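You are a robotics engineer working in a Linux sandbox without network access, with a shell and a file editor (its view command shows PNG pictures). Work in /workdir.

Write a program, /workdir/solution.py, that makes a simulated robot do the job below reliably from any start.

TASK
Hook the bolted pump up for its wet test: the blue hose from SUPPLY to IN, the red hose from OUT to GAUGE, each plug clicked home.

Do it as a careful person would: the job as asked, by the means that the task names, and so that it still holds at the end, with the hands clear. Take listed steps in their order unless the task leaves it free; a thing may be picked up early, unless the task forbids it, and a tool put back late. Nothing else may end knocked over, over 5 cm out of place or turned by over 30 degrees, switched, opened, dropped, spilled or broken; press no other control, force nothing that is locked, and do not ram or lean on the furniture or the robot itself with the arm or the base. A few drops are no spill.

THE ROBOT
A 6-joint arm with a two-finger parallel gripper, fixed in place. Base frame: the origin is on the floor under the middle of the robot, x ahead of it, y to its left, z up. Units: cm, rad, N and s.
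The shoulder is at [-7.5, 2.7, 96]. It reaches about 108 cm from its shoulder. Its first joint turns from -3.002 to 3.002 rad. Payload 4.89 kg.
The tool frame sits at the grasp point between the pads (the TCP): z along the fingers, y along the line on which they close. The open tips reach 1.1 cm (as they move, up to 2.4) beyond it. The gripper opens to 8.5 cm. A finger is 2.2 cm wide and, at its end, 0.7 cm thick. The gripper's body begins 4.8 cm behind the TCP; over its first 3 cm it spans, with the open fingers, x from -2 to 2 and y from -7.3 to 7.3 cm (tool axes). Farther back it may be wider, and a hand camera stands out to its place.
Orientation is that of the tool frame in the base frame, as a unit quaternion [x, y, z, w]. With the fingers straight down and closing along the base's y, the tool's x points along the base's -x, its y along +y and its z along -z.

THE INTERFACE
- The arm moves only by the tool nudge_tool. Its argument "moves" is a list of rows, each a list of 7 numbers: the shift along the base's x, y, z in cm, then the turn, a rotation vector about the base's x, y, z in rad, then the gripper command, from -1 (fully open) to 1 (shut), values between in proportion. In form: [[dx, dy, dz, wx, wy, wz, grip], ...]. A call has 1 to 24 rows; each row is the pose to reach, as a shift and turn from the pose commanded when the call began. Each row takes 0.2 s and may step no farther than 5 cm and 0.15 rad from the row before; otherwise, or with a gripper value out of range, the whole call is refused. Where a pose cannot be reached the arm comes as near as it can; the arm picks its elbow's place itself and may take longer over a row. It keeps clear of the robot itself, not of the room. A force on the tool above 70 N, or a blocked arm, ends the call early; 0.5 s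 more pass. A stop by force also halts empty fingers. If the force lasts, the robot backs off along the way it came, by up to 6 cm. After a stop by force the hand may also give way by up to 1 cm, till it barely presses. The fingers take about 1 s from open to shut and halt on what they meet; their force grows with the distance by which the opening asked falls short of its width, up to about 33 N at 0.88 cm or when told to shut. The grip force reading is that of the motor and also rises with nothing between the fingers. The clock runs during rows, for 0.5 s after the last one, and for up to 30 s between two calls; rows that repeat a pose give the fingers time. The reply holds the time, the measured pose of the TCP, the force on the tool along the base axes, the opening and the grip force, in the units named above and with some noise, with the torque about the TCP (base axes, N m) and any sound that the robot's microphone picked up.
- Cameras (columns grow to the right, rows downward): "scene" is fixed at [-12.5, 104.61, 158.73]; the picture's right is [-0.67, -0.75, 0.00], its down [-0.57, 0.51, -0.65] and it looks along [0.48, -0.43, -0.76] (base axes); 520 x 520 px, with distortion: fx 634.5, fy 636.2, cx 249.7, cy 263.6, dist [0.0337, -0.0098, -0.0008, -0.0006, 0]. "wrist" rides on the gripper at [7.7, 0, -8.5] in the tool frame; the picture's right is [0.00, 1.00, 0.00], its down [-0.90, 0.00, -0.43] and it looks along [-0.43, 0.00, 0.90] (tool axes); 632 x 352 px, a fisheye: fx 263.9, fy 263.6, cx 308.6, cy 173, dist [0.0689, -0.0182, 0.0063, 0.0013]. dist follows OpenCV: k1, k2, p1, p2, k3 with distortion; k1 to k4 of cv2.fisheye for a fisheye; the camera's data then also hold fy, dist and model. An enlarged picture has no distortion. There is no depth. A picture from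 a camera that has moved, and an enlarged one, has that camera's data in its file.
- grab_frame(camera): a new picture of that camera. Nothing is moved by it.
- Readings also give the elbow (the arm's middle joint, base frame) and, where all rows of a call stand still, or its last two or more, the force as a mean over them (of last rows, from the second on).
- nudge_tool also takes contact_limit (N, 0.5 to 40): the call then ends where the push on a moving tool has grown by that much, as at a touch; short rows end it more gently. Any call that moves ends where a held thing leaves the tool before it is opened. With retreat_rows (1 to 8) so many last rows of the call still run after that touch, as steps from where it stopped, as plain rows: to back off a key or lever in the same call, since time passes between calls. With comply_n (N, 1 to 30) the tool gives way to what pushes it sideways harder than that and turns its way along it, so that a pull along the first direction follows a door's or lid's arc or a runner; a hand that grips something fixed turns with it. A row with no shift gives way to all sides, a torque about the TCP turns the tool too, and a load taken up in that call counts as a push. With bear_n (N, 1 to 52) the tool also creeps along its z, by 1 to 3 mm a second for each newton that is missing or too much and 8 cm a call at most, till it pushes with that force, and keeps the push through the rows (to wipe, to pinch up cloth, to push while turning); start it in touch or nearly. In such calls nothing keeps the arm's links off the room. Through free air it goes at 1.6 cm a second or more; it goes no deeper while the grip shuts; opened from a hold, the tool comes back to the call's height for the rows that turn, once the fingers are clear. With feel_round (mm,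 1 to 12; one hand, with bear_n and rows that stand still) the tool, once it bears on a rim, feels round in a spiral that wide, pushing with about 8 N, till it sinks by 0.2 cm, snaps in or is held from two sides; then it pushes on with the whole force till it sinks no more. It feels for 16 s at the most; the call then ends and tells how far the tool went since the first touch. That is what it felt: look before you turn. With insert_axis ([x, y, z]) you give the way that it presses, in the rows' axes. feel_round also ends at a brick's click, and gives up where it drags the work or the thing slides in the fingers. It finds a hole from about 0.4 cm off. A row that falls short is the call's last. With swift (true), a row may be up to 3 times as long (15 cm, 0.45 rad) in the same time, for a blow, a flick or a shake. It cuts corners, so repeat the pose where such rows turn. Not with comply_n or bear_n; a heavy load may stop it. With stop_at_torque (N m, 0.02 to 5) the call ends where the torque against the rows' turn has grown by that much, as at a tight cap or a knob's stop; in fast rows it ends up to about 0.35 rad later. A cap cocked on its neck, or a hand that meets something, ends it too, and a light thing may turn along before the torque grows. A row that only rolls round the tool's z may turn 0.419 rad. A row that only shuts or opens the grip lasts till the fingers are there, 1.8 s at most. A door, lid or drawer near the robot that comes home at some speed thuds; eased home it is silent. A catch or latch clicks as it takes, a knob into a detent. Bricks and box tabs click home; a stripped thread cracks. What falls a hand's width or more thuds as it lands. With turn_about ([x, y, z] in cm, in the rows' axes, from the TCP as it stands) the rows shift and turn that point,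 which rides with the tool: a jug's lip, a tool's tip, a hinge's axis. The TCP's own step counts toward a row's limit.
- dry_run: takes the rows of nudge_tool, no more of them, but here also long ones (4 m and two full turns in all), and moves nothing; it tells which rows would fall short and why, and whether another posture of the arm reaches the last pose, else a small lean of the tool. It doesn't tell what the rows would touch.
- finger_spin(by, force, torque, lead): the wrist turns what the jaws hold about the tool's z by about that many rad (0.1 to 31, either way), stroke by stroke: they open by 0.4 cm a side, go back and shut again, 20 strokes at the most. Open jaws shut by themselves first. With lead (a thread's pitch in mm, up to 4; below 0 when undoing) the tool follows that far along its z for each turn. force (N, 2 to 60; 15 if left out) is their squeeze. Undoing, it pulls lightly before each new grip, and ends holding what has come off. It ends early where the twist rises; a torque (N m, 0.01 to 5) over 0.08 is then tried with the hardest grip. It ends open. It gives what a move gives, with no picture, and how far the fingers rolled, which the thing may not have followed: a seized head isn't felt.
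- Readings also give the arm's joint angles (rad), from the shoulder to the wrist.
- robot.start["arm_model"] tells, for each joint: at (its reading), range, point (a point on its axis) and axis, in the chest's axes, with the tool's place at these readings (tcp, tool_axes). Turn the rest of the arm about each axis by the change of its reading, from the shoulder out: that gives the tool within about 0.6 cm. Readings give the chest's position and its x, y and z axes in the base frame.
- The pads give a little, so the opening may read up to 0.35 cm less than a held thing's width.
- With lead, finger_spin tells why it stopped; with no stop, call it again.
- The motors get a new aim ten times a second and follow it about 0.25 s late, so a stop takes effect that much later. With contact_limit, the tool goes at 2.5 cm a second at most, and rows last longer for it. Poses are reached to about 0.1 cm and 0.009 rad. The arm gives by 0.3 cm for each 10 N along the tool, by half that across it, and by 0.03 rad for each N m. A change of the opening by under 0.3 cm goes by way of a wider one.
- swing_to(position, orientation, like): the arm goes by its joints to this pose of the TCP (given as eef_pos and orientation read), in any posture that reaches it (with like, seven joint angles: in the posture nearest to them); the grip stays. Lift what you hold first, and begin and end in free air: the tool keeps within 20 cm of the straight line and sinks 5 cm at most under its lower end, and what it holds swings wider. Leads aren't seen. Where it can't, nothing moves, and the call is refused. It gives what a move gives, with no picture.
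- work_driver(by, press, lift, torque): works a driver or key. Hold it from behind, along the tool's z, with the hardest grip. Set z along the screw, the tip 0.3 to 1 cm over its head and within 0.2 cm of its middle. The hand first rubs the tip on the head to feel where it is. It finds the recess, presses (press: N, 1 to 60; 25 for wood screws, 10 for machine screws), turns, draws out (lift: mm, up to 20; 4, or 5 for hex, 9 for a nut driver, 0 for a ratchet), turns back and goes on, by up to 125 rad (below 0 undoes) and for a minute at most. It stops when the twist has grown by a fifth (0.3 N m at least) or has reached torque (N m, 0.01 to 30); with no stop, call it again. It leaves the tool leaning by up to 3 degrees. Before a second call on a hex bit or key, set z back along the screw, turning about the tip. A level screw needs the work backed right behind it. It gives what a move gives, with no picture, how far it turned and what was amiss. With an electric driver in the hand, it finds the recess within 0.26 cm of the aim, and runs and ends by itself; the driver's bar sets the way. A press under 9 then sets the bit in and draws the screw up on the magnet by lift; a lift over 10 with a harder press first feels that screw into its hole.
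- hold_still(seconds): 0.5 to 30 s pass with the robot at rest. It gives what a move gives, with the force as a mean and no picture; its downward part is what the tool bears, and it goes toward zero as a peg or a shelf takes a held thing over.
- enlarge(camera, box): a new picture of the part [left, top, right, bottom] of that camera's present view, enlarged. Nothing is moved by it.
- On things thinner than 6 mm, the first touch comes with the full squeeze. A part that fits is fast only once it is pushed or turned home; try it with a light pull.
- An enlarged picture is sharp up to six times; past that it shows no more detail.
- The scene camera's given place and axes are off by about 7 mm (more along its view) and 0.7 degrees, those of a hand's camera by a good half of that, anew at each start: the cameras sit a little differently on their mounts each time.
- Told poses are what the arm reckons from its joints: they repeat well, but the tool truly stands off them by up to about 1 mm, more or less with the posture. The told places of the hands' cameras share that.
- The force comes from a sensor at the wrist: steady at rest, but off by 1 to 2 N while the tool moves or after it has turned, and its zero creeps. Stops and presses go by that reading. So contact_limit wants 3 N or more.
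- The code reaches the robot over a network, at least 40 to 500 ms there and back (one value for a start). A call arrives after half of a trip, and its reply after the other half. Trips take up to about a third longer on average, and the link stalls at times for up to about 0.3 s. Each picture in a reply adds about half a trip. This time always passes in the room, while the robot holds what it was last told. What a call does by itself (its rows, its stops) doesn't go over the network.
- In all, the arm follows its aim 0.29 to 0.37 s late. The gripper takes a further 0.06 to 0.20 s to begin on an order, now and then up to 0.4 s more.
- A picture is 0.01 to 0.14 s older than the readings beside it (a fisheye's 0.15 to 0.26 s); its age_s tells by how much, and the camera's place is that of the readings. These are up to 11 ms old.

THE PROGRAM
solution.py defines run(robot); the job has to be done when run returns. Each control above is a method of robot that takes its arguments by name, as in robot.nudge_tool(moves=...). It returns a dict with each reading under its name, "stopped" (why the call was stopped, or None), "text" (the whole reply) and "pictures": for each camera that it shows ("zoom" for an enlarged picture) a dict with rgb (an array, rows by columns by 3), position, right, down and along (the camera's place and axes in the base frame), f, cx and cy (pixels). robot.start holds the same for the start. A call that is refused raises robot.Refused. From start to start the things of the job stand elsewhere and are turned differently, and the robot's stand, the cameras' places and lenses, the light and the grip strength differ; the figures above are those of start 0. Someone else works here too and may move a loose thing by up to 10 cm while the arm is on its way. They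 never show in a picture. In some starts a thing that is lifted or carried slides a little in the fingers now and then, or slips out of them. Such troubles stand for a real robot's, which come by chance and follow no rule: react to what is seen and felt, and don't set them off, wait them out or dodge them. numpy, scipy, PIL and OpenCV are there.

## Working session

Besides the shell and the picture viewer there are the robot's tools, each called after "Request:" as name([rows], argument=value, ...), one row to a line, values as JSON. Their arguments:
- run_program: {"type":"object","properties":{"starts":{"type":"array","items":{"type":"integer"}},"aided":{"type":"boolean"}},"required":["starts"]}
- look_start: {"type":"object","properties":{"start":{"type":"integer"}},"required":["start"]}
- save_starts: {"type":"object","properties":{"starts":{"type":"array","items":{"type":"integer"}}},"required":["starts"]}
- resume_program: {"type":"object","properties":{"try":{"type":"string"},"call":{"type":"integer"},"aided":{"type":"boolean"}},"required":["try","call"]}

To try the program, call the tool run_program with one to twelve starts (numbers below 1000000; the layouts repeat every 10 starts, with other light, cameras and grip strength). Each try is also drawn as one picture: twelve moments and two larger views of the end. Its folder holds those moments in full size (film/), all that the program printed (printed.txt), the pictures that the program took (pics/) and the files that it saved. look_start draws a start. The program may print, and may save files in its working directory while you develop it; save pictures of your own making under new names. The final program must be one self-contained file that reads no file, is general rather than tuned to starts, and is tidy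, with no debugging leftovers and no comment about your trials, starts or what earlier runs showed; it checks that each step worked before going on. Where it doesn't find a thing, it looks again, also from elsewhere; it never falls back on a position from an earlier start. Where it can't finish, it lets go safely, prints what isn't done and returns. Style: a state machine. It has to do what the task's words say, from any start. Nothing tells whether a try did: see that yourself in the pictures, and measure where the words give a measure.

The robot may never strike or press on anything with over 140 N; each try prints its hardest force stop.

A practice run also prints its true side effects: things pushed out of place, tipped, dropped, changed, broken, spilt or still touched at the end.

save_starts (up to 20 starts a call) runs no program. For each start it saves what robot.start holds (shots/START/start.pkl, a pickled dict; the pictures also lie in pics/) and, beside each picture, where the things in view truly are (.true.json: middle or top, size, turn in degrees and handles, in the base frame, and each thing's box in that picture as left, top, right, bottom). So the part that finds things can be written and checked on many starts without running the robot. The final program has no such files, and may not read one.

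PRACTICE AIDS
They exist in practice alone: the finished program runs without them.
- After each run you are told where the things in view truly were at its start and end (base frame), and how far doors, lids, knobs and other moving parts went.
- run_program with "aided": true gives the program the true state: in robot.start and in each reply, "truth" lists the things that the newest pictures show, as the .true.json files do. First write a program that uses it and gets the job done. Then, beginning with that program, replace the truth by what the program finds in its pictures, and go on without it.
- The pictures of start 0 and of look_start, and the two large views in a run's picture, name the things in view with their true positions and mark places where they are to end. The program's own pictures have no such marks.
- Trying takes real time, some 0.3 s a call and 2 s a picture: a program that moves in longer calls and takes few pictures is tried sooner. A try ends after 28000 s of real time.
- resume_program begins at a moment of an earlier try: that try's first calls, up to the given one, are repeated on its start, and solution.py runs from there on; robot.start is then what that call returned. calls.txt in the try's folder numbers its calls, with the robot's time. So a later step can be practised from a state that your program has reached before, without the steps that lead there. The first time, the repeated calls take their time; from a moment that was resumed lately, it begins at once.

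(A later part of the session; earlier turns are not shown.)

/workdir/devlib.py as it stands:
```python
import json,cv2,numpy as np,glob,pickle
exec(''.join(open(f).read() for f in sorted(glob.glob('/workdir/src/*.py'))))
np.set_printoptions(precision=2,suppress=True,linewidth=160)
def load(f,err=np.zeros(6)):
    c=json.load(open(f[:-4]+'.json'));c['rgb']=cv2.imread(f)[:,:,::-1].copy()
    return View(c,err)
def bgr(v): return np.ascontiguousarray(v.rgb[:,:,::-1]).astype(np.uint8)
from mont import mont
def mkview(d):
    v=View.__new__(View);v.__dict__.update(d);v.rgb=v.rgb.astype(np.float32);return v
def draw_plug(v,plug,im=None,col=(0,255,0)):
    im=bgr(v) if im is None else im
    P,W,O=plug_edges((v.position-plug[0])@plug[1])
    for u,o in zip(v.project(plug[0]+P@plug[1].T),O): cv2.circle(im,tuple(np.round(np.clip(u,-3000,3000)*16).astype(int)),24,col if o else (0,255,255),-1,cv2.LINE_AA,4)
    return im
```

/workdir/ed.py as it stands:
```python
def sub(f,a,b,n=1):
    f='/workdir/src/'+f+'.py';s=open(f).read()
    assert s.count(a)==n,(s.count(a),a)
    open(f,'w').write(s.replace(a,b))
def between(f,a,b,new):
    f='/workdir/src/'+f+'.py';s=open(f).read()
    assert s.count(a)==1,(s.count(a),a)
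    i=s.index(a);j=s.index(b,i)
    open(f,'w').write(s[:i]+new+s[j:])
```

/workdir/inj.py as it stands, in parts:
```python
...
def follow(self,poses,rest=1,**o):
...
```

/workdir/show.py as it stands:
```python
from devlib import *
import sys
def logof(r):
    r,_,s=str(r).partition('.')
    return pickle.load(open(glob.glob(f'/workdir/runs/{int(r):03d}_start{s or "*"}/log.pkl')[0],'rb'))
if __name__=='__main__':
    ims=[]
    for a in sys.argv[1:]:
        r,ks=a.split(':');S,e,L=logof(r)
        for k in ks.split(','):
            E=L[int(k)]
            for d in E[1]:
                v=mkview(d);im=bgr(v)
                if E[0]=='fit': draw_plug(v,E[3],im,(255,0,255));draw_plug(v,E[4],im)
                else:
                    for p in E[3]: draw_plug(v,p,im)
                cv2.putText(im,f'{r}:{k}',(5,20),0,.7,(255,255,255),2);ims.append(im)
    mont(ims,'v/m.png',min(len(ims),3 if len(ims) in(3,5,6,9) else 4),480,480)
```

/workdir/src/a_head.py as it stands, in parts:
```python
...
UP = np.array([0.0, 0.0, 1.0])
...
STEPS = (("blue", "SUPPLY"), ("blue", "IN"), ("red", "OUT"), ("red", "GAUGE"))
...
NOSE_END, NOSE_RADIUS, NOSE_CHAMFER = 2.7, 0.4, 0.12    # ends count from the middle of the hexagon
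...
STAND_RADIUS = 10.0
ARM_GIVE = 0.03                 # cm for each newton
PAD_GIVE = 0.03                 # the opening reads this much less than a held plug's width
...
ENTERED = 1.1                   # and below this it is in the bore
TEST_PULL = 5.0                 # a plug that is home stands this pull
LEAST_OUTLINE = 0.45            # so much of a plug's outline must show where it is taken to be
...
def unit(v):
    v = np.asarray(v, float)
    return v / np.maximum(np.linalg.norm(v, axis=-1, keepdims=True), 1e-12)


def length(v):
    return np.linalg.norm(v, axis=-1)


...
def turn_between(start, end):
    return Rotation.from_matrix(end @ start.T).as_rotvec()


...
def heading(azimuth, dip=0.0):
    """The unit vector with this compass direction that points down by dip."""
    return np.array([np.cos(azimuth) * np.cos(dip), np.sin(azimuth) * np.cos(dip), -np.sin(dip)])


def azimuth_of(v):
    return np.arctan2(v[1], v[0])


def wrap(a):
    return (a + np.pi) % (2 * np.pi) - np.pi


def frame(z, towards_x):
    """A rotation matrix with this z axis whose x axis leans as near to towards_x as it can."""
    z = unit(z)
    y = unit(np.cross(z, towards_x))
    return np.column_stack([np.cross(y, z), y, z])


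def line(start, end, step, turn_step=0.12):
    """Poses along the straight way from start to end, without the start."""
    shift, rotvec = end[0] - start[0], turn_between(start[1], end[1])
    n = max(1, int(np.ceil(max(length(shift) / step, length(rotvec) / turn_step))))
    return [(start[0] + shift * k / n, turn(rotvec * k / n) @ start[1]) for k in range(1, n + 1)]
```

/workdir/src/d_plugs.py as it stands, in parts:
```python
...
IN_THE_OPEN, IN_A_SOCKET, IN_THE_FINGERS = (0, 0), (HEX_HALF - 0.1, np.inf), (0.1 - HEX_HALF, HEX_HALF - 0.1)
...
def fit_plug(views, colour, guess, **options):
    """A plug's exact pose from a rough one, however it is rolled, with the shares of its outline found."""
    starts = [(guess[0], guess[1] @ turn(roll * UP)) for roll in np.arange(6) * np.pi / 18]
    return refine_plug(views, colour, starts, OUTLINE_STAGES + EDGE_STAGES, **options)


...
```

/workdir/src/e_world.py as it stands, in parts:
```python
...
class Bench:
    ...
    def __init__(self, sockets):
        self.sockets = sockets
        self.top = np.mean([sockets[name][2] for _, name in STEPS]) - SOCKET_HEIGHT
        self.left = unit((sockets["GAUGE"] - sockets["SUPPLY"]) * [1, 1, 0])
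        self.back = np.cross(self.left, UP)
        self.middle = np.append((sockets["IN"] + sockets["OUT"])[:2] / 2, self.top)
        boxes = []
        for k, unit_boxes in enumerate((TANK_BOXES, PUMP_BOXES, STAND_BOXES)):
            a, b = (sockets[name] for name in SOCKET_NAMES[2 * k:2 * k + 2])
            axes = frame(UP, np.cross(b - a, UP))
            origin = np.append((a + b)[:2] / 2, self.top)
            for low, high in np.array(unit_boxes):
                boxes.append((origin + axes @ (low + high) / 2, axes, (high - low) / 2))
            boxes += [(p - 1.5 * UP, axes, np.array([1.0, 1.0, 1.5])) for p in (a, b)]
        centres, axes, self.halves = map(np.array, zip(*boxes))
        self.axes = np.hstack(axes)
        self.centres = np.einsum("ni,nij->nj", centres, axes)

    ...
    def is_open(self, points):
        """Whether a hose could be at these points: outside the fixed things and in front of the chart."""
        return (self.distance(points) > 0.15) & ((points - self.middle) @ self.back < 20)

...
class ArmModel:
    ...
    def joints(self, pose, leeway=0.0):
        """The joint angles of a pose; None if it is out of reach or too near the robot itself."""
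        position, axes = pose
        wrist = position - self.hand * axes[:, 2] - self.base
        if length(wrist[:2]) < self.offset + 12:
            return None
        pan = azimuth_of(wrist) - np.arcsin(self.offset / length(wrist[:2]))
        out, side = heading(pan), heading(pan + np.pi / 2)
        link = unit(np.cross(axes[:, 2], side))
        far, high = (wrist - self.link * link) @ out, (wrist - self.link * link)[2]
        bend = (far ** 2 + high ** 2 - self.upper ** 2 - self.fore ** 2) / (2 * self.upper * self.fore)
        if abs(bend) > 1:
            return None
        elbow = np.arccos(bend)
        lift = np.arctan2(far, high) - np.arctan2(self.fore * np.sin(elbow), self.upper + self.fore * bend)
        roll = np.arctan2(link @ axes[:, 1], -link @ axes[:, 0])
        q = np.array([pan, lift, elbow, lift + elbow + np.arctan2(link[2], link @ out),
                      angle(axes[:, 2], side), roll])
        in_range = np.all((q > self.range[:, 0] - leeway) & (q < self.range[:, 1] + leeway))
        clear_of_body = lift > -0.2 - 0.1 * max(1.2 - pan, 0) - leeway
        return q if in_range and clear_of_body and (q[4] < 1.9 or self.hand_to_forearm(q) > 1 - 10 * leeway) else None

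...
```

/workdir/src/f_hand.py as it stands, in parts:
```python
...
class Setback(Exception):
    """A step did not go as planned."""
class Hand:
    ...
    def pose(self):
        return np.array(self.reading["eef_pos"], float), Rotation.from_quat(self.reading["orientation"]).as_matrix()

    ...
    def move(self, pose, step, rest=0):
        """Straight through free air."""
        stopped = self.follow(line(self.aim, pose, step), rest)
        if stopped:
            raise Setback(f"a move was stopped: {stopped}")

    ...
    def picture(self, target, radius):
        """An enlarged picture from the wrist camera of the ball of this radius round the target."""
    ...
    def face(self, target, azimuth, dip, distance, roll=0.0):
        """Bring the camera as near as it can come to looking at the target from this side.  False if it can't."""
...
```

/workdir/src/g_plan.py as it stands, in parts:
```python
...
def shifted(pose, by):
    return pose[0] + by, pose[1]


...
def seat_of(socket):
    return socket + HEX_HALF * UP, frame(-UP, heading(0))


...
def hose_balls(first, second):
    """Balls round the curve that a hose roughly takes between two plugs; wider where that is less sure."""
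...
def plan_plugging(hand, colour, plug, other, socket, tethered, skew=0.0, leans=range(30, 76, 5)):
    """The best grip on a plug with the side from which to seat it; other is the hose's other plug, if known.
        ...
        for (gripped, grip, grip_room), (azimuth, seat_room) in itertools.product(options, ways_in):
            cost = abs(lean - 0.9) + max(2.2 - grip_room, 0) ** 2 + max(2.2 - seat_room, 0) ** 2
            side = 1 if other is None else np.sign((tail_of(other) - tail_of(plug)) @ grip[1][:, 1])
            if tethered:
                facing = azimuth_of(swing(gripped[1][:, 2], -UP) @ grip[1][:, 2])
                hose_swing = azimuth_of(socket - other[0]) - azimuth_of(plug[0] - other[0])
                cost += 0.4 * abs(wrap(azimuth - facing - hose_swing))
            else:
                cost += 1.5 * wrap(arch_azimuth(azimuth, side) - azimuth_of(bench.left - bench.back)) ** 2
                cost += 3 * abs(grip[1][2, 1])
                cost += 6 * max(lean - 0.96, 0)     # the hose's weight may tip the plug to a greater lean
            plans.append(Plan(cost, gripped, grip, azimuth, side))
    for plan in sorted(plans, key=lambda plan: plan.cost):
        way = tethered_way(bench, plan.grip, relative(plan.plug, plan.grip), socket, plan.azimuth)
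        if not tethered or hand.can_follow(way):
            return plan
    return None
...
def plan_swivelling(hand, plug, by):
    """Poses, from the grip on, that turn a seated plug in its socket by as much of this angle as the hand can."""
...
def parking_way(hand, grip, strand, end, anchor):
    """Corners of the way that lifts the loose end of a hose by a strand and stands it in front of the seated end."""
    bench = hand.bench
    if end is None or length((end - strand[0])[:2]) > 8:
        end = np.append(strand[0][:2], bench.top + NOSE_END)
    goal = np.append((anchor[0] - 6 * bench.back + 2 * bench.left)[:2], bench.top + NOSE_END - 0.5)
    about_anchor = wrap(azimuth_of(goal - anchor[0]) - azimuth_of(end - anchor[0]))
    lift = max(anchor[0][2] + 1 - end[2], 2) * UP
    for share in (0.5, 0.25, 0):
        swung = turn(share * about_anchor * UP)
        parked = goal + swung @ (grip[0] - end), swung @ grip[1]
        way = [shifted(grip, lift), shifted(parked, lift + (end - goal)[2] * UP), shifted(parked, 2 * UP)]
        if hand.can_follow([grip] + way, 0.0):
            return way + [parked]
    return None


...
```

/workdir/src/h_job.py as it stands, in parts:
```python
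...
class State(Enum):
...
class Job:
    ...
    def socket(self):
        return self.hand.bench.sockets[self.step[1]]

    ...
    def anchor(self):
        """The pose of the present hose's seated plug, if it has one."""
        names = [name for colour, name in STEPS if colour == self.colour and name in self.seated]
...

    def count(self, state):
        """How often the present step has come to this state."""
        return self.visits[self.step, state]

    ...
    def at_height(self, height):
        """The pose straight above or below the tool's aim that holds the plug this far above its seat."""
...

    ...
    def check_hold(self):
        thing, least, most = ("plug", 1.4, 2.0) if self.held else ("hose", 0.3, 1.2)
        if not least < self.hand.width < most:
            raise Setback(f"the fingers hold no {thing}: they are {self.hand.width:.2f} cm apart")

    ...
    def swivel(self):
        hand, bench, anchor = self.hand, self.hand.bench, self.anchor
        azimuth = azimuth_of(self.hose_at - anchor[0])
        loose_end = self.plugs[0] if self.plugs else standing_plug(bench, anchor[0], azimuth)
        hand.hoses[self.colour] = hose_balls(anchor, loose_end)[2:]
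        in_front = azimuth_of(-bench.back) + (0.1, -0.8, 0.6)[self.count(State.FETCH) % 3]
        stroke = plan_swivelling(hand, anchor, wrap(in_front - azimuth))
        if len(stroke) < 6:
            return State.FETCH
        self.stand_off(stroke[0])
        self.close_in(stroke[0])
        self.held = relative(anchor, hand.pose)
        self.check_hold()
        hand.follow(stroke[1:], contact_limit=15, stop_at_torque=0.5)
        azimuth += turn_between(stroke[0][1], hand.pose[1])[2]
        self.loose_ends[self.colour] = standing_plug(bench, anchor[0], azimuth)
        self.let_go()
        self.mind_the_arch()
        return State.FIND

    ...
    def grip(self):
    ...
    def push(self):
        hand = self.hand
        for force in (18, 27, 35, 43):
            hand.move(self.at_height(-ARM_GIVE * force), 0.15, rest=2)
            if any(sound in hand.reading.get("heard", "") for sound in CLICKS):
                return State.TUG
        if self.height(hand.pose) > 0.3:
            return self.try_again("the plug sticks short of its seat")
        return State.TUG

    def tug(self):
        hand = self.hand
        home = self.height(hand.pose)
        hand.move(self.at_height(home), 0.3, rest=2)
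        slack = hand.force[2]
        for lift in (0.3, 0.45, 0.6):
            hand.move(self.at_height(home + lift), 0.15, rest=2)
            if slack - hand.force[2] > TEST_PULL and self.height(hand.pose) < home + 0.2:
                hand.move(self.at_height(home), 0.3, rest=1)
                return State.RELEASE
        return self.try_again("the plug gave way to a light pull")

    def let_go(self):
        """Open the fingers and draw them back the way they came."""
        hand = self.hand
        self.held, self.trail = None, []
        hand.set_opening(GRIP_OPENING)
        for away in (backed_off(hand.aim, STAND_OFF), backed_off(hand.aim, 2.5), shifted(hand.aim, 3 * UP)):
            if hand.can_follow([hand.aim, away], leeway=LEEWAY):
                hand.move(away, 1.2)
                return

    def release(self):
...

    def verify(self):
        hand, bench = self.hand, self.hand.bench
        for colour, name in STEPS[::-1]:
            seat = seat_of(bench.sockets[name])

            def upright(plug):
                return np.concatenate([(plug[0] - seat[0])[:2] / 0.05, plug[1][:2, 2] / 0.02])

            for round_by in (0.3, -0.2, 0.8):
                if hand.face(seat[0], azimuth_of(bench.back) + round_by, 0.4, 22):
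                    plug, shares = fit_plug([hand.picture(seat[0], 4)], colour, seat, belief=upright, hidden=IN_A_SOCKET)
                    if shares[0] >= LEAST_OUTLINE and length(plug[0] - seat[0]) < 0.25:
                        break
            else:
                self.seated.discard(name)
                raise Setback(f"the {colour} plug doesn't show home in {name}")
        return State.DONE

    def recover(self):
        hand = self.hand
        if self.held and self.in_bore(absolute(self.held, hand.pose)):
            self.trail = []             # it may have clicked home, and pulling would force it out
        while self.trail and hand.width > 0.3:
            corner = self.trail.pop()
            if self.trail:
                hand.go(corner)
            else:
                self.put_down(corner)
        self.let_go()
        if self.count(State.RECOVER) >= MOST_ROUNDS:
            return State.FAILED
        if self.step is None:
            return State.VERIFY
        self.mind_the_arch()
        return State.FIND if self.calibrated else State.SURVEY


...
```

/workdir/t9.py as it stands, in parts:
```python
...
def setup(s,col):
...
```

```bash
cd /workdir && cat > e12.py <<'E'
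from ed import *
sub('e_world','''        clear_of_body = lift > -0.2 - 0.1 * max(1.2 - pan, 0) - leeway
''','''        clear_of_body = lift > np.interp(pan, *LEAST_LIFT) - leeway
''')
sub('a_head','''ARM_GIVE = 0.03 ''','''LEAST_LIFT = ((0.0, 1.2, 2.2, 2.8), (-0.32, -0.2, 0.13, 1.0))      # by first joint's angle, to clear the body
ARM_GIVE = 0.03 ''')
sub('h_job','''                hand.move(away, 1.2)
                return
''','''                hand.follow(line(hand.aim, away, 1.2), rest=0)
                return
''')
sub('h_job','''        thing, least, most = ("plug", 1.4, 2.0) if self.held else ("hose", 0.3, 1.2)
        if not least < self.hand.width < most:''','''        thing, least = ("plug", 1.4) if self.held else ("hose", 0.3)
        if not least < self.hand.width < 2.0:''')
E
python e12.py; for s in 24 29; do grep -B16 -A12 "gave way" runs/047_start$s/dev.txt | cut -c1-150; echo; done; for s in 22 27; do grep -B8 -A8 "did not enter" runs/047_start$s/dev.txt | cut -c1-150; echo; done
```

```text
    held#28 [-0.11 -0.01  2.35] lean 52.5 share 0.97 w 1.8
    OFFSET OUT (-0.45, -0.1)
[431.3] enter ('red', 'OUT')
    follow row 13: the force on the tool changed by a None F [0.2 0.8 0.6] w 1.8 h 1.39
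    follow row 2: it sank and bears again, or is held None F [0.12 0.5  6.28] w 1.77 h -0.04
    follow None None F [-0.3  0.8 -0.2] w 1.77 h -0.04
[448.4] push ('red', 'OUT')
    follow None None F [-0.22 -0.55  8.21] w 1.77 h -0.06
    follow None None F [-1.99 -1.7  13.95] w 1.77 h -0.08
    follow None None F [-0.8  -0.61 18.23] w 1.77 h -0.09
    follow None None F [-3.26 -2.75 20.26] w 1.73 h -0.24
[455.2] tug ('red', 'OUT')
    follow None None F [-1.32 -3.03  1.08] w 1.73 h -0.24
    follow None None F [-1.65 -1.79 -0.92] w 1.73 h -0.07
    follow None None F [-1.71 -0.8  -0.76] w 1.73 h 0.16
    follow None None F [ 0.11  0.26 -1.09] w 1.73 h 0.28
the plug gave way to a light pull; trying again
[461.9] align ('red', 'OUT')
    held#29 [-0.07 -0.01  1.89] lean 60.1 share 1.00 w 1.73
    held#30 [-0.09 -0.    1.86] lean 59.9 share 1.00 w 1.73
[468.4] enter ('red', 'OUT')
    follow None None F [ 0.9 -0.5  3.4] w 1.6 h 0.60
[475.0] push ('red', 'OUT')
    follow None snap F [ 1.27 -0.03 12.75] w 1.56 h 0.04
[477.6] tug ('red', 'OUT')
    follow None None F [ 1.65 -0.43  1.81] w 1.56 h 0.03
    follow None None F [ 0.18 -0.48 -7.7 ] w 1.56 h 0.04
    follow None None F [-1.5 -2.2 -6. ] w 1.56 h 0.04
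[482.0] release ('red', 'OUT')

    held#26 [0.13 0.07 2.43] lean 59.1 share 1.00 w 1.77
    OFFSET OUT (-0.45, -0.1)
[428.1] enter ('red', 'OUT')
    follow row 12: the force on the tool changed by a None F [-0.3  1.1  1.7] w 1.77 h 1.39
    follow row 2: it sank and bears again, or is held None F [-0.3   0.14  6.96] w 1.61 h 0.07
    follow None None F [-1.2 -0.8  0.1] w 1.61 h 0.08
[445.9] push ('red', 'OUT')
    follow None None F [-3.39 -2.48 10.53] w 1.61 h 0.03
    follow None None F [-2.09 -0.46 14.65] w 1.56 h 0.01
    follow None None F [-3.69 -2.44 20.69] w 1.56 h 0.00
    follow None None F [-2.33 -0.63 23.73] w 1.56 h -0.02
[453.6] tug ('red', 'OUT')
    follow None None F [-1.11 -0.13  2.75] w 1.56 h 0.05
    follow None None F [-1.37  0.01 -0.87] w 1.56 h 0.26
    follow None None F [-1.44 -0.3  -1.08] w 1.56 h 0.36
    follow None None F [-1.31 -0.41 -0.88] w 1.56 h 0.56
the plug gave way to a light pull; trying again
[461.1] align ('red', 'OUT')
    held#27 [0.06 0.02 2.43] lean 66.5 share 1.00 w 1.56
    held#28 [0.03 0.02 2.42] lean 66.8 share 0.83 w 1.56
[468.0] enter ('red', 'OUT')
    follow None None F [ 1.2 -0.2  5.3] w 1.56 h 0.68
[475.1] push ('red', 'OUT')
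    follow None snap F [ 0.68  0.13 12.39] w 1.56 h 0.08
[477.9] tug ('red', 'OUT')
    follow None None F [0.54 0.35 1.88] w 1.56 h 0.08
    follow None None F [ 2.44  2.29 -4.15] w 1.56 h 0.07
    follow None None F [1.6 2.4 0. ] w 1.56 h 0.07
[483.0] release ('red', 'OUT')

    held#27 [-0.04 -0.03  2.31] lean 54.2 share 0.93 w 1.8
    held#28 [ 0.01 -0.03  2.26] lean 55.6 share 0.90 w 1.8
    held#29 [ 0.05 -0.04  2.24] lean 56.1 share 1.00 w 1.8
    OFFSET OUT (-0.45, -0.1)
[415.4] enter ('red', 'OUT')
    follow row 14: the force on the tool changed by a None F [0.1 0.6 0.8] w 1.8 h 1.33
    follow None None F [0.17 0.18 7.63] w 1.59 h 1.18
    follow None None F [-2.1 -2.1  7.9] w 1.59 h 1.19
the nose did not enter the bore; trying again
[437.2] align ('red', 'OUT')
    held#30 [-0.06 -0.07  2.13] lean 55.5 share 1.00 w 1.59
    held#31 [-0.06 -0.06  2.14] lean 55.5 share 1.00 w 1.59
[442.8] enter ('red', 'OUT')
    follow row 11: the force on the tool changed by a None F [-0.7 -2.6  0.6] w 1.59 h 1.17
    follow row 2: it sank and bears again, or is held None F [-0.94 -1.82  5.55] w 1.59 h 0.45
    follow None None F [1.1 1.6 0.6] w 1.59 h 0.46
[452.0] push ('red', 'OUT')

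[558.7] align ('red', 'OUT')
    held#33 [-0.21 -0.05  2.47] lean 50.1 share 1.00 w 1.84
    held#34 [-0.17 -0.03  2.43] lean 50.9 share 1.00 w 1.84
    OFFSET OUT (-0.45, -0.1)
[566.4] enter ('red', 'OUT')
    follow row 14: the force on the tool changed by a None F [-0.5  0.7  1.1] w 1.84 h 1.41
    follow None None F [-0.37  0.5   7.47] w 1.58 h 1.11
    follow None None F [ 1.8 -1.6  7.1] w 1.58 h 1.11
the nose did not enter the bore; trying again
[588.2] align ('red', 'OUT')
    held#35 [-0.44 -0.1   2.34] lean 45.7 share 1.00 w 1.58
    held#36 [-0.43 -0.14  2.36] lean 46.0 share 1.00 w 1.58
[593.6] enter ('red', 'OUT')
    follow row 12: the force on the tool changed by a None F [ 2.4 -0.9  0.9] w 1.58 h 1.20
    follow row 2: it sank and bears again, or is held None F [ 1.74 -2.08  5.84] w 1.58 h 0.46
    follow None None F [-0.5 -1.2 -0.9] w 1.58 h 0.47
[603.6] push ('red', 'OUT')
```

```bash
cd /workdir && for n in SUPPLY "'IN" OUT GAUGE; do echo $n; for s in 10 11 12 13 14 15 16 17 18 19; do grep -A4 "\] enter.*$n" runs/045_start$s/dev.txt | grep follow | sed 's/    follow //; s/None None//; s/None//' | tr '\n' '|' | cut -c1-150; echo; done; done | grep -v '^$'
```

```text
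SUPPLY
 F [0.4 0.7 4.2] w 1.79 h 0.68| snap F [-0.21 -0.15 12.97] w 1.79 h -0.00|
 F [0.1 0.4 4.1] w 1.81 h 0.66| snap F [-0.37  1.84 12.3 ] w 1.81 h -0.07|
 F [-0.3  0.   5.1] w 1.8 h 0.60| snap F [ 0.28  1.76 15.88] w 1.8 h -0.03|
 F [0.1 0.  5. ] w 1.8 h 0.65| snap F [ 0.26 -0.02 14.77] w 1.8 h 0.04|
 F [0.6 0.7 4.2] w 1.8 h 0.62| snap F [-2.09 -1.45 16.57] w 1.8 h -0.02|
row 12: the force on the tool changed by a  F [ 0.7 -0.1  1.3] w 1.85 h 1.37|row 2: it sank and bears again, or is held  F [ 0.72 -0.55  5.43] w 1.81 
 F [-1.  -2.   3.8] w 1.8 h 0.70| snap F [ 0.11 -0.16 11.64] w 1.8 h 0.04|
 F [0.3 0.4 3.4] w 1.82 h 0.62| snap F [ 0.85  1.29 13.9 ] w 1.82 h -0.03|
 F [0.3 0.2 3.5] w 1.81 h 0.69| snap F [-1.54  0.91 11.4 ] w 1.81 h -0.03|
 F [0.8 0.9 3.7] w 1.79 h 0.68| snap F [-0.01  0.52 12.8 ] w 1.79 h -0.00|
'IN
 F [0.9 0.7 3.6] w 1.79 h 0.60| snap F [ 0.84  0.58 11.99] w 1.79 h 0.01|
 F [ 0.7 -0.3  5.9] w 1.6 h 0.64| snap F [ 0.69 -1.49 13.74] w 1.6 h 0.03|
 F [0.1 1.1 3.5] w 1.8 h 0.70| snap F [-0.91 -1.   13.06] w 1.8 h 0.05|
 F [-0.7  0.7  3.7] w 1.77 h 0.67| snap F [-0.1   0.02 10.9 ] w 1.77 h 0.05|
 F [ 3.3 -1.9  4. ] w 1.8 h 0.66| snap F [ 2.73 -4.29 11.5 ] w 1.8 h 0.00|
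 F [ 1.  -0.9  4.2] w 1.81 h 0.65| snap F [-1.86 -4.22 12.94] w 1.81 h -0.01|
 F [-0.8 -3.6  6. ] w 1.75 h 0.85| snap F [-0.89 -4.42 14.33] w 1.75 h 0.07|
 F [ 0.4 -0.7  4.1] w 1.82 h 0.59| snap F [ 0.23 -1.4  12.11] w 1.82 h 0.04|
 F [-0.2 -1.   3.7] w 1.56 h 0.75| snap F [-0.3  -2.16 11.89] w 1.56 h 0.04|
 F [0.1 0.3 3.9] w 1.76 h 0.65| snap F [-0.07 -0.17 12.18] w 1.76 h 0.03|
OUT
 F [0.1 0.8 2.9] w 1.79 h 0.71| snap F [ 0.61  0.27 11.87] w 1.79 h 0.06|
 F [0.8 0.  4.8] w 1.81 h 0.69| snap F [ 0.91 -0.22 12.08] w 1.81 h 0.05|
 F [-2.   1.2  3.3] w 1.8 h 0.67| F [-2.6   0.45 14.99] w 1.8 h 0.38| snap F [-2.42  1.1  14.31] w 1.8 h -0.01|
 F [ 0.7 -1.9  5.6] w 1.77 h 0.89| F [ 0.79 -4.23 14.99] w 1.77 h 0.37| snap F [ 1.14 -1.54 13.16] w 1.77 h 0.02|
 F [-0.7  1.5  4.1] w 1.8 h 0.70| snap F [ 0.19  0.86 12.79] w 1.8 h 0.10|
 F [0.2 0.6 3.5] w 1.81 h 0.73| F [-1.78 -2.39 14.42] w 1.81 h 0.44| snap F [-1.17 -2.12 12.69] w 1.81 h 0.05|
 F [0.1 0.1 3.9] w 1.8 h 0.73| snap F [-0.51 -0.13 12.27] w 1.8 h 0.12|
 F [ 0.6 -2.2  4.2] w 1.82 h 0.67| snap F [-0.71 -3.33 12.27] w 1.82 h 0.07|
 F [-0.2  0.8  4.2] w 1.81 h 0.68| snap F [-2.47 -0.36 11.75] w 1.81 h 0.06|
 F [ 1.1 -0.2  3.4] w 1.79 h 0.77| snap F [ 0.92 -0.19 12.39] w 1.79 h 0.08|
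GAUGE
 F [0.1 0.8 4.2] w 1.76 h 0.61| F [-1.35 -2.37 14.7 ] w 1.76 h 0.40| snap F [-1.49 -1.93 12.76] w 1.73 h 0.00|
 F [ 0.3 -4.1  6.6] w 1.81 h 0.95| F [ 0.42 -5.02 15.34] w 1.81 h 0.43| snap F [ 0.93 -5.03 13.48] w 1.81 h 0.05|
 F [-1.8  0.2  5. ] w 1.8 h 0.68| F [-3.3  -0.72 14.25] w 1.8 h 0.37| snap F [-2.69 -0.3  12.98] w 1.8 h -0.03|
 F [-1.1 -0.6  4.2] w 1.77 h 0.73| F [-1.95 -4.44 14.66] w 1.77 h 0.42| snap F [-1.32 -4.7  13.45] w 1.77 h -0.03|
 F [ 2.  -2.1  6.1] w 1.8 h 0.88| F [ 2.   -2.69 15.22] w 1.8 h 0.39| snap F [ 2.26 -2.44 13.38] w 1.8 h -0.00|
 F [ 1.  -0.4  5.8] w 1.7 h 0.96| F [-0.04 -3.   14.25] w 1.7 h 0.46| F [-0.88 -4.71 16.47] w 1.7 h 0.40|
 F [ 0.2 -0.6  3.6] w 1.8 h 0.62| F [-1.23 -4.03 15.37] w 1.8 h 0.37| snap F [-1.64 -3.26 12.69] w 1.8 h -0.06|
 F [0.5 0.1 3.8] w 1.75 h 0.65| F [ 0.37 -0.66 15.58] w 1.72 h 0.39| snap F [ 0.8   0.08 14.1 ] w 1.72 h -0.00|
 F [-0.1  0.1  3.8] w 1.56 h 0.71| F [-2.12 -2.32 15.02] w 1.56 h 0.45| snap F [-1.79 -1.74 12.74] w 1.56 h 0.07|
row 13: the force on the tool changed by a  F [-1.6 -2.4 -0.2] w 1.76 h 1.06| F [-2.82 -4.31 13.27] w 1.76 h 0.47| F [-2.73 -4.57 16.21] w 1.76 h 0.39
```

```bash
cd /workdir && cat > e13.py <<'E'
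from ed import *
sub('a_head','''TEST_PULL = 5.0 ''','''PUSHES = (18, 27, 35, 43)       # ever harder, till a plug clicks
TEST_PULL = 5.0 ''')
sub('h_job','for force in (18, 27, 35, 43):','for force in PUSHES:')
sub('h_job','''                hand.move(self.at_height(home), 0.3, rest=1)
''','''                hand.move(self.at_height(home - 0.1), 0.3, rest=2)
''')
sub('h_job','''        azimuth += turn_between(stroke[0][1], hand.pose[1])[2]
''','''        hand.move(shifted(hand.aim, -ARM_GIVE * PUSHES[0] * UP), 0.15, rest=2)      # turning may lift it a little
        hand.move((hand.pose[0], hand.aim[1]), 0.3, rest=1)
        azimuth += turn_between(stroke[0][1], hand.pose[1])[2]
''')
between('h_job','''    def verify(self):''','''    def recover(self):''','''    def shows_home(self, colour, socket):
        """Whether a picture from the side shows a plug of this colour right down on the socket."""
        hand, seat = self.hand, seat_of(socket)

        def upright(plug):
            return np.concatenate([(plug[0] - seat[0])[:2] / 0.05, plug[1][:2, 2] / 0.02])

        for round_by in (0.3, -0.2, 0.8):
            if hand.face(seat[0], azimuth_of(hand.bench.back) + round_by, 0.4, 22):
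                plug, shares = fit_plug([hand.picture(seat[0], 4)], colour, seat, belief=upright, hidden=IN_A_SOCKET)
                offset = plug[0] - seat[0]
                if shares[0] >= LEAST_OUTLINE and length(offset) < 0.5 and offset[2] < 0.22:
                    return True
        return False

    def verify(self):
        for colour, name in STEPS[::-1]:
            if not self.shows_home(colour, self.hand.bench.sockets[name]):
                self.seated.discard(name)
                raise Setback(f"the {colour} plug doesn't show home in {name}")
        return State.DONE

''')
E
python e13.py
cat > t32.py <<'E'
from t9 import *
s=int(sys.argv[1])
for col,a,b in(('blue','SUPPLY','IN'),('red','OUT','GAUGE')):
  for r,tilt in((6,.5),(7.3,.3),(10,-.3)):
    out=[]
    for az in(105,120,135,150,165,180,200,220):
        h,B,P=setup(s,col);an=seat_of(B.sockets[a]);w=heading(np.radians(az));ax=unit(-UP-tilt*w)
        plug=(np.append(an[0][:2]+r*w[:2],B.top-NOSE_END*ax[2]+.1),frame(ax,w));h.hoses[col]=hose_balls(an,plug)[:-2]
        p=plan_plugging(h,col,plug,an,B.sockets[b],True,leans=range(30,76,10)) if B.is_open(plug[0][None])[0] else None
        out.append('%d:%s'%(az,p and '%.1f/%d'%(p.cost,np.degrees(azimuth_of(p.grip[1][:,2])))))
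    print(s,col,r,tilt,*out,flush=True)
E
(python t32.py 1; python t32.py 8) > v/a.txt & (python t32.py 0;python t32.py 9) > v/b.txt; wait; cat v/a.txt v/b.txt
```

```text
1 blue 6 0.5 105:None 120:0.3/16 135:0.4/31 150:0.5/46 165:3.0/61 180:None 200:None 220:3.7/-21
1 blue 7.3 0.3 105:0.3/0 120:0.3/14 135:0.1/39 150:0.1/54 165:3.1/73 180:3.5/79 200:None 220:2.4/-26
1 blue 10 -0.3 105:0.0/21 120:0.0/36 135:0.0/50 150:0.0/55 165:1.2/34 180:1.6/100 200:1.7/-29 220:1.2/-21
1 red 6 0.5 105:0.7/-6 120:0.5/16 135:0.2/31 150:0.6/46 165:0.6/54 180:4.1/55 200:None 220:3.4/-7
1 red 7.3 0.3 105:0.3/8 120:0.1/23 135:0.0/39 150:0.3/45 165:0.2/60 180:1.2/67 200:None 220:None
1 red 10 -0.3 105:0.0/21 120:0.0/36 135:0.0/50 150:0.0/65 165:0.1/70 180:0.5/59 200:1.4/78 220:1.2/-21
8 blue 6 0.5 105:None 120:0.3/16 135:0.4/31 150:0.5/46 165:0.5/54 180:2.4/69 200:None 220:1.5/-36
8 blue 7.3 0.3 105:0.3/0 120:0.3/14 135:0.1/39 150:0.1/54 165:0.2/60 180:1.2/67 200:None 220:1.2/-35
8 blue 10 -0.3 105:0.0/21 120:0.0/36 135:0.0/50 150:0.0/65 165:0.0/79 180:0.0/84 200:0.4/78 220:0.9/-46
8 red 6 0.5 105:0.7/-6 120:0.5/16 135:0.2/31 150:0.6/46 165:0.6/54 180:None 200:None 220:3.6/-7
8 red 7.3 0.3 105:0.3/8 120:0.1/23 135:0.0/39 150:0.3/45 165:0.2/60 180:1.3/67 200:None 220:2.7/-26
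8 red 10 -0.3 105:0.1/21 120:0.1/36 135:0.1/50 150:0.1/65 165:0.1/79 180:0.2/84 200:0.5/78 220:1.2/-21
0 blue 6 0.5 105:None 120:0.3/16 135:0.4/31 150:0.5/46 165:0.5/54 180:2.4/69 200:None 220:4.2/-14
0 blue 7.3 0.3 105:0.3/0 120:0.3/14 135:0.1/39 150:0.1/54 165:0.2/60 180:1.2/67 200:None 220:None
0 blue 10 -0.3 105:0.0/21 120:0.0/36 135:0.0/50 150:0.0/65 165:0.0/79 180:0.0/84 200:0.5/78 220:1.2/-21
0 red 6 0.5 105:0.8/-6 120:0.6/16 135:0.3/31 150:0.6/46 165:0.8/54 180:None 200:None 220:None
0 red 7.3 0.3 105:0.3/8 120:0.2/23 135:0.1/39 150:0.4/54 165:1.0/60 180:None 200:None 220:None
0 red 10 -0.3 105:0.2/21 120:0.2/36 135:0.2/50 150:0.3/55 165:0.5/70 180:0.6/59 200:1.5/67 220:1.8/-10
9 blue 6 0.5 105:None 120:0.3/16 135:0.4/31 150:0.5/46 165:0.5/54 180:2.4/69 200:None 220:1.6/-28
9 blue 7.3 0.3 105:0.3/0 120:0.3/14 135:0.1/39 150:0.1/54 165:0.2/60 180:1.8/76 200:None 220:2.4/-26
9 blue 10 -0.3 105:0.0/21 120:0.0/36 135:0.0/50 150:0.0/65 165:0.0/79 180:0.0/84 200:1.0/93 220:1.1/-21
9 red 6 0.5 105:0.7/-6 120:0.5/16 135:0.2/31 150:0.6/46 165:0.6/54 180:3.6/55 200:None 220:3.0/-7
9 red 7.3 0.3 105:0.3/8 120:0.1/23 135:0.0/39 150:0.3/45 165:0.2/60 180:1.2/67 200:None 220:None
9 red 10 -0.3 105:0.0/21 120:0.0/36 135:0.0/50 150:0.0/65 165:0.1/70 180:0.5/59 200:0.5/78 220:1.2/-21
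```

```bash
cd /workdir && cat > e14.py <<'E'
from ed import *
sub('e_world','''        self.middle = np.append((sockets["IN"]''','''        self.handy = unit(self.left - self.back)        # the side of a socket where a loose end is easiest to grip
        self.middle = np.append((sockets["IN"]''')
sub('g_plan','azimuth_of(bench.left - bench.back)','azimuth_of(bench.handy)')
sub('g_plan','(anchor[0] - 6 * bench.back + 2 * bench.left)[:2]','(anchor[0] + 10 * bench.handy)[:2]')
sub('g_plan','and stands it in front of the seated end.','and stands it up on the open bench.')
sub('h_job','''        in_front = azimuth_of(-bench.back) + (0.1, -0.8, 0.6)[self.count(State.FETCH) % 3]
        stroke = plan_swivelling(hand, anchor, wrap(in_front - azimuth))
        if len(stroke) < 6:''','''        stroke = plan_swivelling(hand, anchor, wrap(azimuth_of(bench.handy) - azimuth))
        if len(stroke) < 5:''')
E
python e14.py; grep -n " 19[5-9]\.\| 20[0-2]\." runs/047_start21/calls.txt;  grep -n " 58[5-9]\.\| 59[0-2]\." runs/047_start24/calls.txt; cat stop1.py; python mkres.py 47.21 SUPPLY stop1.py
```

```text
80:80 195.1 s nudge_tool
81:81 197.7 s nudge_tool
82:82 199.9 s nudge_tool
83:83 202.8 s nudge_tool
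261:261 586.1 s nudge_tool
262:262 588.1 s nudge_tool
263:263 589.9 s nudge_tool
264:264 592.6 s nudge_tool
265:265 592.8 s enlarge
_rel=Job.release
def release(self):
    _rel(self);return State.DONE
Job.release=release
MOST_ROUNDS=5
```

Request:
resume_program(try="047_start21", call=82, aided=true)

```text
start 21: the program ran to its end; ended at 467 s after 94 calls; force stops 0; side effects: none; picture: runs/049_start21/film.png
truly, at the start (base frame, cm): blue test hose middle [34.0, 33.1, 74.5]; blue hose plug middle [27.3, 40.8, 74.8], turned 48.0 degrees; blue hose plug middle [33.8, 45.5, 74.8], turned 50.0 degrees; red test hose middle [22.1, 74.0, 74.5]; red hose plug middle [22.8, 62.5, 74.8], turned 34.0 degrees; red hose plug middle [30.1, 65.7, 74.8], turned 34.0 degrees; piston middle [37.0, 2.4, 74.8], turned -90.0 degrees
truly, at the end (base frame, cm): blue test hose middle [43.6, 45.1, 95.3]; blue hose plug middle [41.0, 37.3, 85.9], turned 123.0 degrees; blue hose plug middle [41.0, 54.1, 86.0], turned 18.0 degrees; red test hose middle [22.1, 74.0, 74.5]; red hose plug middle [22.8, 62.5, 74.8], turned 34.0 degrees; red hose plug middle [30.1, 65.7, 74.8], turned 34.0 degrees; hook-up chart middle [74.7, 57.4, 87.3], turned -92.0 degrees
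[216.5] swivel ('blue', 'IN')
[257.9] swivel ('blue', 'IN')
[257.9] fetch ('blue', 'IN')
FETCH: no clear way leads there
[327.2] swivel ('blue', 'IN')
[327.2] fetch ('blue', 'IN')
red plug in OUT: NOT DONE
red plug in GAUGE: NOT DONE
```

```bash
cd /workdir && cut -c1-170 $(ls -d runs/*_start21 | tail -1)/dev.txt; python mkres.py 47.24 SUPPLY,IN,OUT; python show.py 47.24:41,48
```

```text
[201.3] find ('blue', 'IN')
    find#0 2 [41.11 37.31 86.06][-0.04 -0.   -1.  ]
    find#1 3 [41.1  37.31 86.05][-0.03 -0.   -1.  ] [45.08 42.54 77.14][ 0.06 -0.43 -0.9 ]
[216.5] inspect ('blue', 'IN')
[216.5] swivel ('blue', 'IN')
    follow None None F [-4.35  0.25  0.76] w 4.24 
    follow None None F [0.  0.3 0.6] w 4.24 
    follow None None F [0.22 0.07 0.63] w 1.81 
    follow None None F [ 3.5  2.6 -1.2] w 1.81 h 0.05
    follow None None F [ 2.98  2.76 11.31] w 1.81 h 0.05
    follow None None F [ 4.8  0.8 -1.2] w 1.81 h 0.04
    follow None None F [ 5.21  0.11 -1.2 ] w 4.24 
    follow None None F [ 5.9  0.4 -1.3] w 4.24 
[245.4] find ('blue', 'IN')
    find#2 2 [41.16 37.31 86.  ][-0.01 -0.01 -1.  ]
    find#3 3 [41.1  37.31 86.03][ 0.02 -0.01 -1.  ] [40.11 42.67 77.02][ 0.5  -0.16 -0.85]
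[257.9] inspect ('blue', 'IN')
[257.9] swivel ('blue', 'IN')
[257.9] fetch ('blue', 'IN')
    hose#4 5 339
    ends None
    fetch plan (array([36.2 , 43.34, 81.84]), array([ 0.86,  0.01, -0.52])) [[36.0, 43.0, 92.0], [32.0, 44.0, 92.0], [32.0, 44.0, 83.0], [32.0, 44.0, 81.0]] cpu 0.3
FETCH: no clear way leads there
[289.5] recover ('blue', 'IN')
[301.6] find ('blue', 'IN')
    find#5 2 [41.07 37.27 86.06][-0.01 -0.05 -1.  ]
    find#6 3 [41.1  37.28 86.04][-0.   -0.04 -1.  ]
    find#7 4 [41.09 37.29 86.05][-0.01 -0.04 -1.  ] [40.17 42.67 77.01][ 0.5  -0.17 -0.85]
[327.2] inspect ('blue', 'IN')
[327.2] swivel ('blue', 'IN')
[327.2] fetch ('blue', 'IN')
    hose#8 5 291
    ends None
    fetch plan (array([36.31, 42.98, 83.52]), array([ 0.76,  0.48, -0.44])) [[36.0, 43.0, 94.0], [33.0, 43.0, 94.0], [33.0, 43.0, 85.0], [33.0, 43.0, 83.0]] cpu 0.5
[384.6] find ('blue', 'IN')
    find#9 2 [41.15 37.29 86.04][-0.01 -0.04 -1.  ]
    find#10 3 [41.08 37.29 86.06][-0.01 -0.04 -1.  ] [36.84 43.38 76.64][ 0.37 -0.1  -0.92]
[397.5] inspect ('blue', 'IN')
    fit#11 [36.82 43.46 76.56] [ 0.39 -0.08 -0.92] d [-0.03  0.08 -0.08] shares [1.   0.96]
    plan cost 0.94 lean 45 tool [ 0.64  0.56 -0.53] az -10 -1.0 None cpu 6.9
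[417.6] grip ('blue', 'IN')
    fit#12 [36.82 43.45 76.54] [ 0.38 -0.08 -0.92] d [ 0.01 -0.01 -0.02] shares [1.   0.96 0.96]
    held [ 0.08 -0.    2.05] [ 0.71 -0.    0.71] w 1.55
[432.2] carry ('blue', 'IN')
[440.0] align ('blue', 'IN')
    held#13 [-0.09  0.02  2.21] lean 39.3 share 0.88 w 1.55
    held#14 [-0.12  0.04  2.21] lean 39.7 share 0.55 w 1.55
[446.1] enter ('blue', 'IN')
    follow None None F [ 1.1 -0.2  3.8] w 1.55 h 0.61
[453.3] push ('blue', 'IN')
    follow None snap F [ 1.1  -2.25 12.19] w 1.55 h 0.01
[456.2] tug ('blue', 'IN')
    follow None None F [1.66 0.17 1.04] w 1.55 h 0.01
    follow None None F [ 4.6   0.75 -6.1 ] w 1.55 h 0.01
    follow None None F [ 3.7  -1.03  1.1 ] w 1.55 h 0.01
[462.2] release ('blue', 'IN')
blue plug in SUPPLY: clicked home
blue plug in IN: clicked home
red plug in OUT: NOT DONE
red plug in GAUGE: NOT DONE
```

Request:
resume_program(try="047_start24", call=263, aided=true)

```text
start 24: the program ran to its end; ended at 830 s after 98 calls; force stops 0; side effects: none; picture: runs/050_start24/film.png
truly, at the start (base frame, cm): blue test hose middle [31.1, 32.8, 74.5]; blue hose plug middle [26.9, 43.6, 74.8], turned 11.0 degrees; blue hose plug middle [34.9, 43.8, 74.8], turned 12.0 degrees; red test hose middle [28.7, 77.5, 74.5]; red hose plug middle [23.6, 67.1, 74.8], turned 4.0 degrees; red hose plug middle [31.5, 66.2, 74.8], turned 4.0 degrees
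truly, at the end (base frame, cm): blue test hose middle [41.7, 45.9, 96.3]; blue hose plug middle [41.0, 37.3, 85.9], turned 68.0 degrees; blue hose plug middle [41.0, 54.1, 86.0], turned -26.0 degrees; red test hose middle [40.3, 77.8, 96.0]; red hose plug middle [40.9, 84.7, 86.0], turned -103.0 degrees; red hose plug middle [41.0, 67.9, 86.0], turned -112.0 degrees
[639.6] swivel ('red', 'GAUGE')
[639.6] fetch ('red', 'GAUGE')
CARRY: the fingers hold no plug: they are 0.00 cm apart
```

```bash
cd /workdir && cut -c1-170 $(ls -d runs/*_start24 | tail -1)/dev.txt
```

```text
[591.1] find ('red', 'GAUGE')
    find#0 2 [40.96 67.92 86.19][-0.04 -0.04 -1.  ]
    find#1 3 [40.97 67.93 86.21][-0.04 -0.04 -1.  ]
    find#2 4 [40.95 67.93 86.22][-0.03 -0.04 -1.  ]
    find#3 5 [40.94 67.94 86.21][-0.04 -0.03 -1.  ]
    find#4 6 [40.94 67.94 86.21][-0.04 -0.04 -1.  ]
    hose#4 6 426
    find#5 2
    find#6 3 [40.98 67.96 86.24][-0.04 -0.04 -1.  ]
    hose#6 3 798
[639.6] swivel ('red', 'GAUGE')
[639.6] fetch ('red', 'GAUGE')
    hose#7 5 355
    ends None
    fetch plan (array([35.65, 70.32, 79.81]), array([ 0.79, -0.06, -0.61])) [[36.0, 70.0, 90.0], [32.0, 75.0, 90.0], [32.0, 75.0, 81.0], [32.0, 75.0, 79.0]] cpu 0.4
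[681.7] find ('red', 'GAUGE')
    find#8 2 [40.89 67.98 86.18][-0.01 -0.04 -1.  ] [32.46 72.91 76.77][ 0.12  0.4  -0.91]
[693.0] inspect ('red', 'GAUGE')
    fit#9 [32.41 73.05 76.72] [ 0.11  0.36 -0.92] d [-0.04  0.14 -0.05] shares [0.98 0.9 ]
    plan cost 1.60 lean 50 tool [ 0.84 -0.03 -0.55] az -10 1.0 None cpu 8.4
[707.1] grip ('red', 'GAUGE')
    fit#10 [32.44 73.06 76.62] [ 0.11  0.36 -0.93] d [ 0.02  0.02 -0.1 ] shares [0.98 0.98 0.98]
    held [ 0.17 -0.    1.99] [0.77 0.   0.64] w 1.8
[726.1] carry ('red', 'GAUGE')
CARRY: the fingers hold no plug: they are 0.00 cm apart
[729.5] recover ('red', 'GAUGE')
[733.5] find ('red', 'GAUGE')
    find#11 2 [32.74 71.04 76.74][ 0.18  0.27 -0.95]
[742.4] inspect ('red', 'GAUGE')
    fit#12 [32.62 71.04 76.7 ] [ 0.14  0.3  -0.94] d [-0.12  0.   -0.04] shares [1.   0.98]
    plan cost 2.10 lean 50 tool [ 0.88  0.11 -0.47] az -10 1.0 None cpu 10.2
[758.8] grip ('red', 'GAUGE')
    fit#13 [32.62 71.06 76.62] [ 0.12  0.31 -0.94] d [-0.01  0.02 -0.07] shares [1.   0.98 1.  ]
    held [0.13 0.   1.94] [0.76 0.   0.64] w 1.56
[777.8] carry ('red', 'GAUGE')
[784.4] align ('red', 'GAUGE')
    held#14 [ 0.22 -0.03  2.12] lean 48.7 share 1.00 w 1.56
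    held#15 [0.18 0.   2.13] lean 47.6 share 0.96 w 1.56
[789.3] enter ('red', 'GAUGE')
    follow row 16: the force on the tool changed by a None F [ 0.3 -0.3  0.9] w 1.56 h 1.31
    follow row 2: it sank and bears again, or is held None F [-0.76 -0.44  6.46] w 1.56 h 0.51
    follow None None F [ 0.9 -1.2 -0.5] w 1.56 h 0.51
[803.1] push ('red', 'GAUGE')
    follow None None F [-1.4 -3.7 15.4] w 1.56 h 0.38
    follow None None F [-1.46 -4.05 18.67] w 1.56 h 0.29
    follow None snap F [-1.46 -4.09 18.82] w 1.56 h -0.02
[809.1] tug ('red', 'GAUGE')
    follow None None F [ 1.24 -0.34  2.76] w 1.56 h -0.02
    follow None None F [ 0.07  0.05 -4.61] w 1.56 h -0.00
    follow None None F [-1.33 -4.26 -1.68] w 1.56 h 0.00
[814.3] release ('red', 'GAUGE')
[818.7] verify None
    fit#16 [41.01 84.74 86.08] [ 0.01  0.   -1.  ] d [ 0.13  0.1  -0.11] shares [0.94]
    fit#17 [40.94 68.02 86.19] [ 0.   -0.03 -1.  ] d [0.07 0.17 0.03] shares [0.97]
    fit#18 [40.95 54.22 86.17] [-0. -0. -1.] d [ 0.09  0.14 -0.03] shares [1.]
    fit#19 [40.98 37.43 86.09] [-0.03 -0.03 -1.  ] d [ 0.15  0.15 -0.12] shares [1.]
blue plug in SUPPLY: clicked home
blue plug in IN: clicked home
red plug in OUT: clicked home
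red plug in GAUGE: clicked home
```

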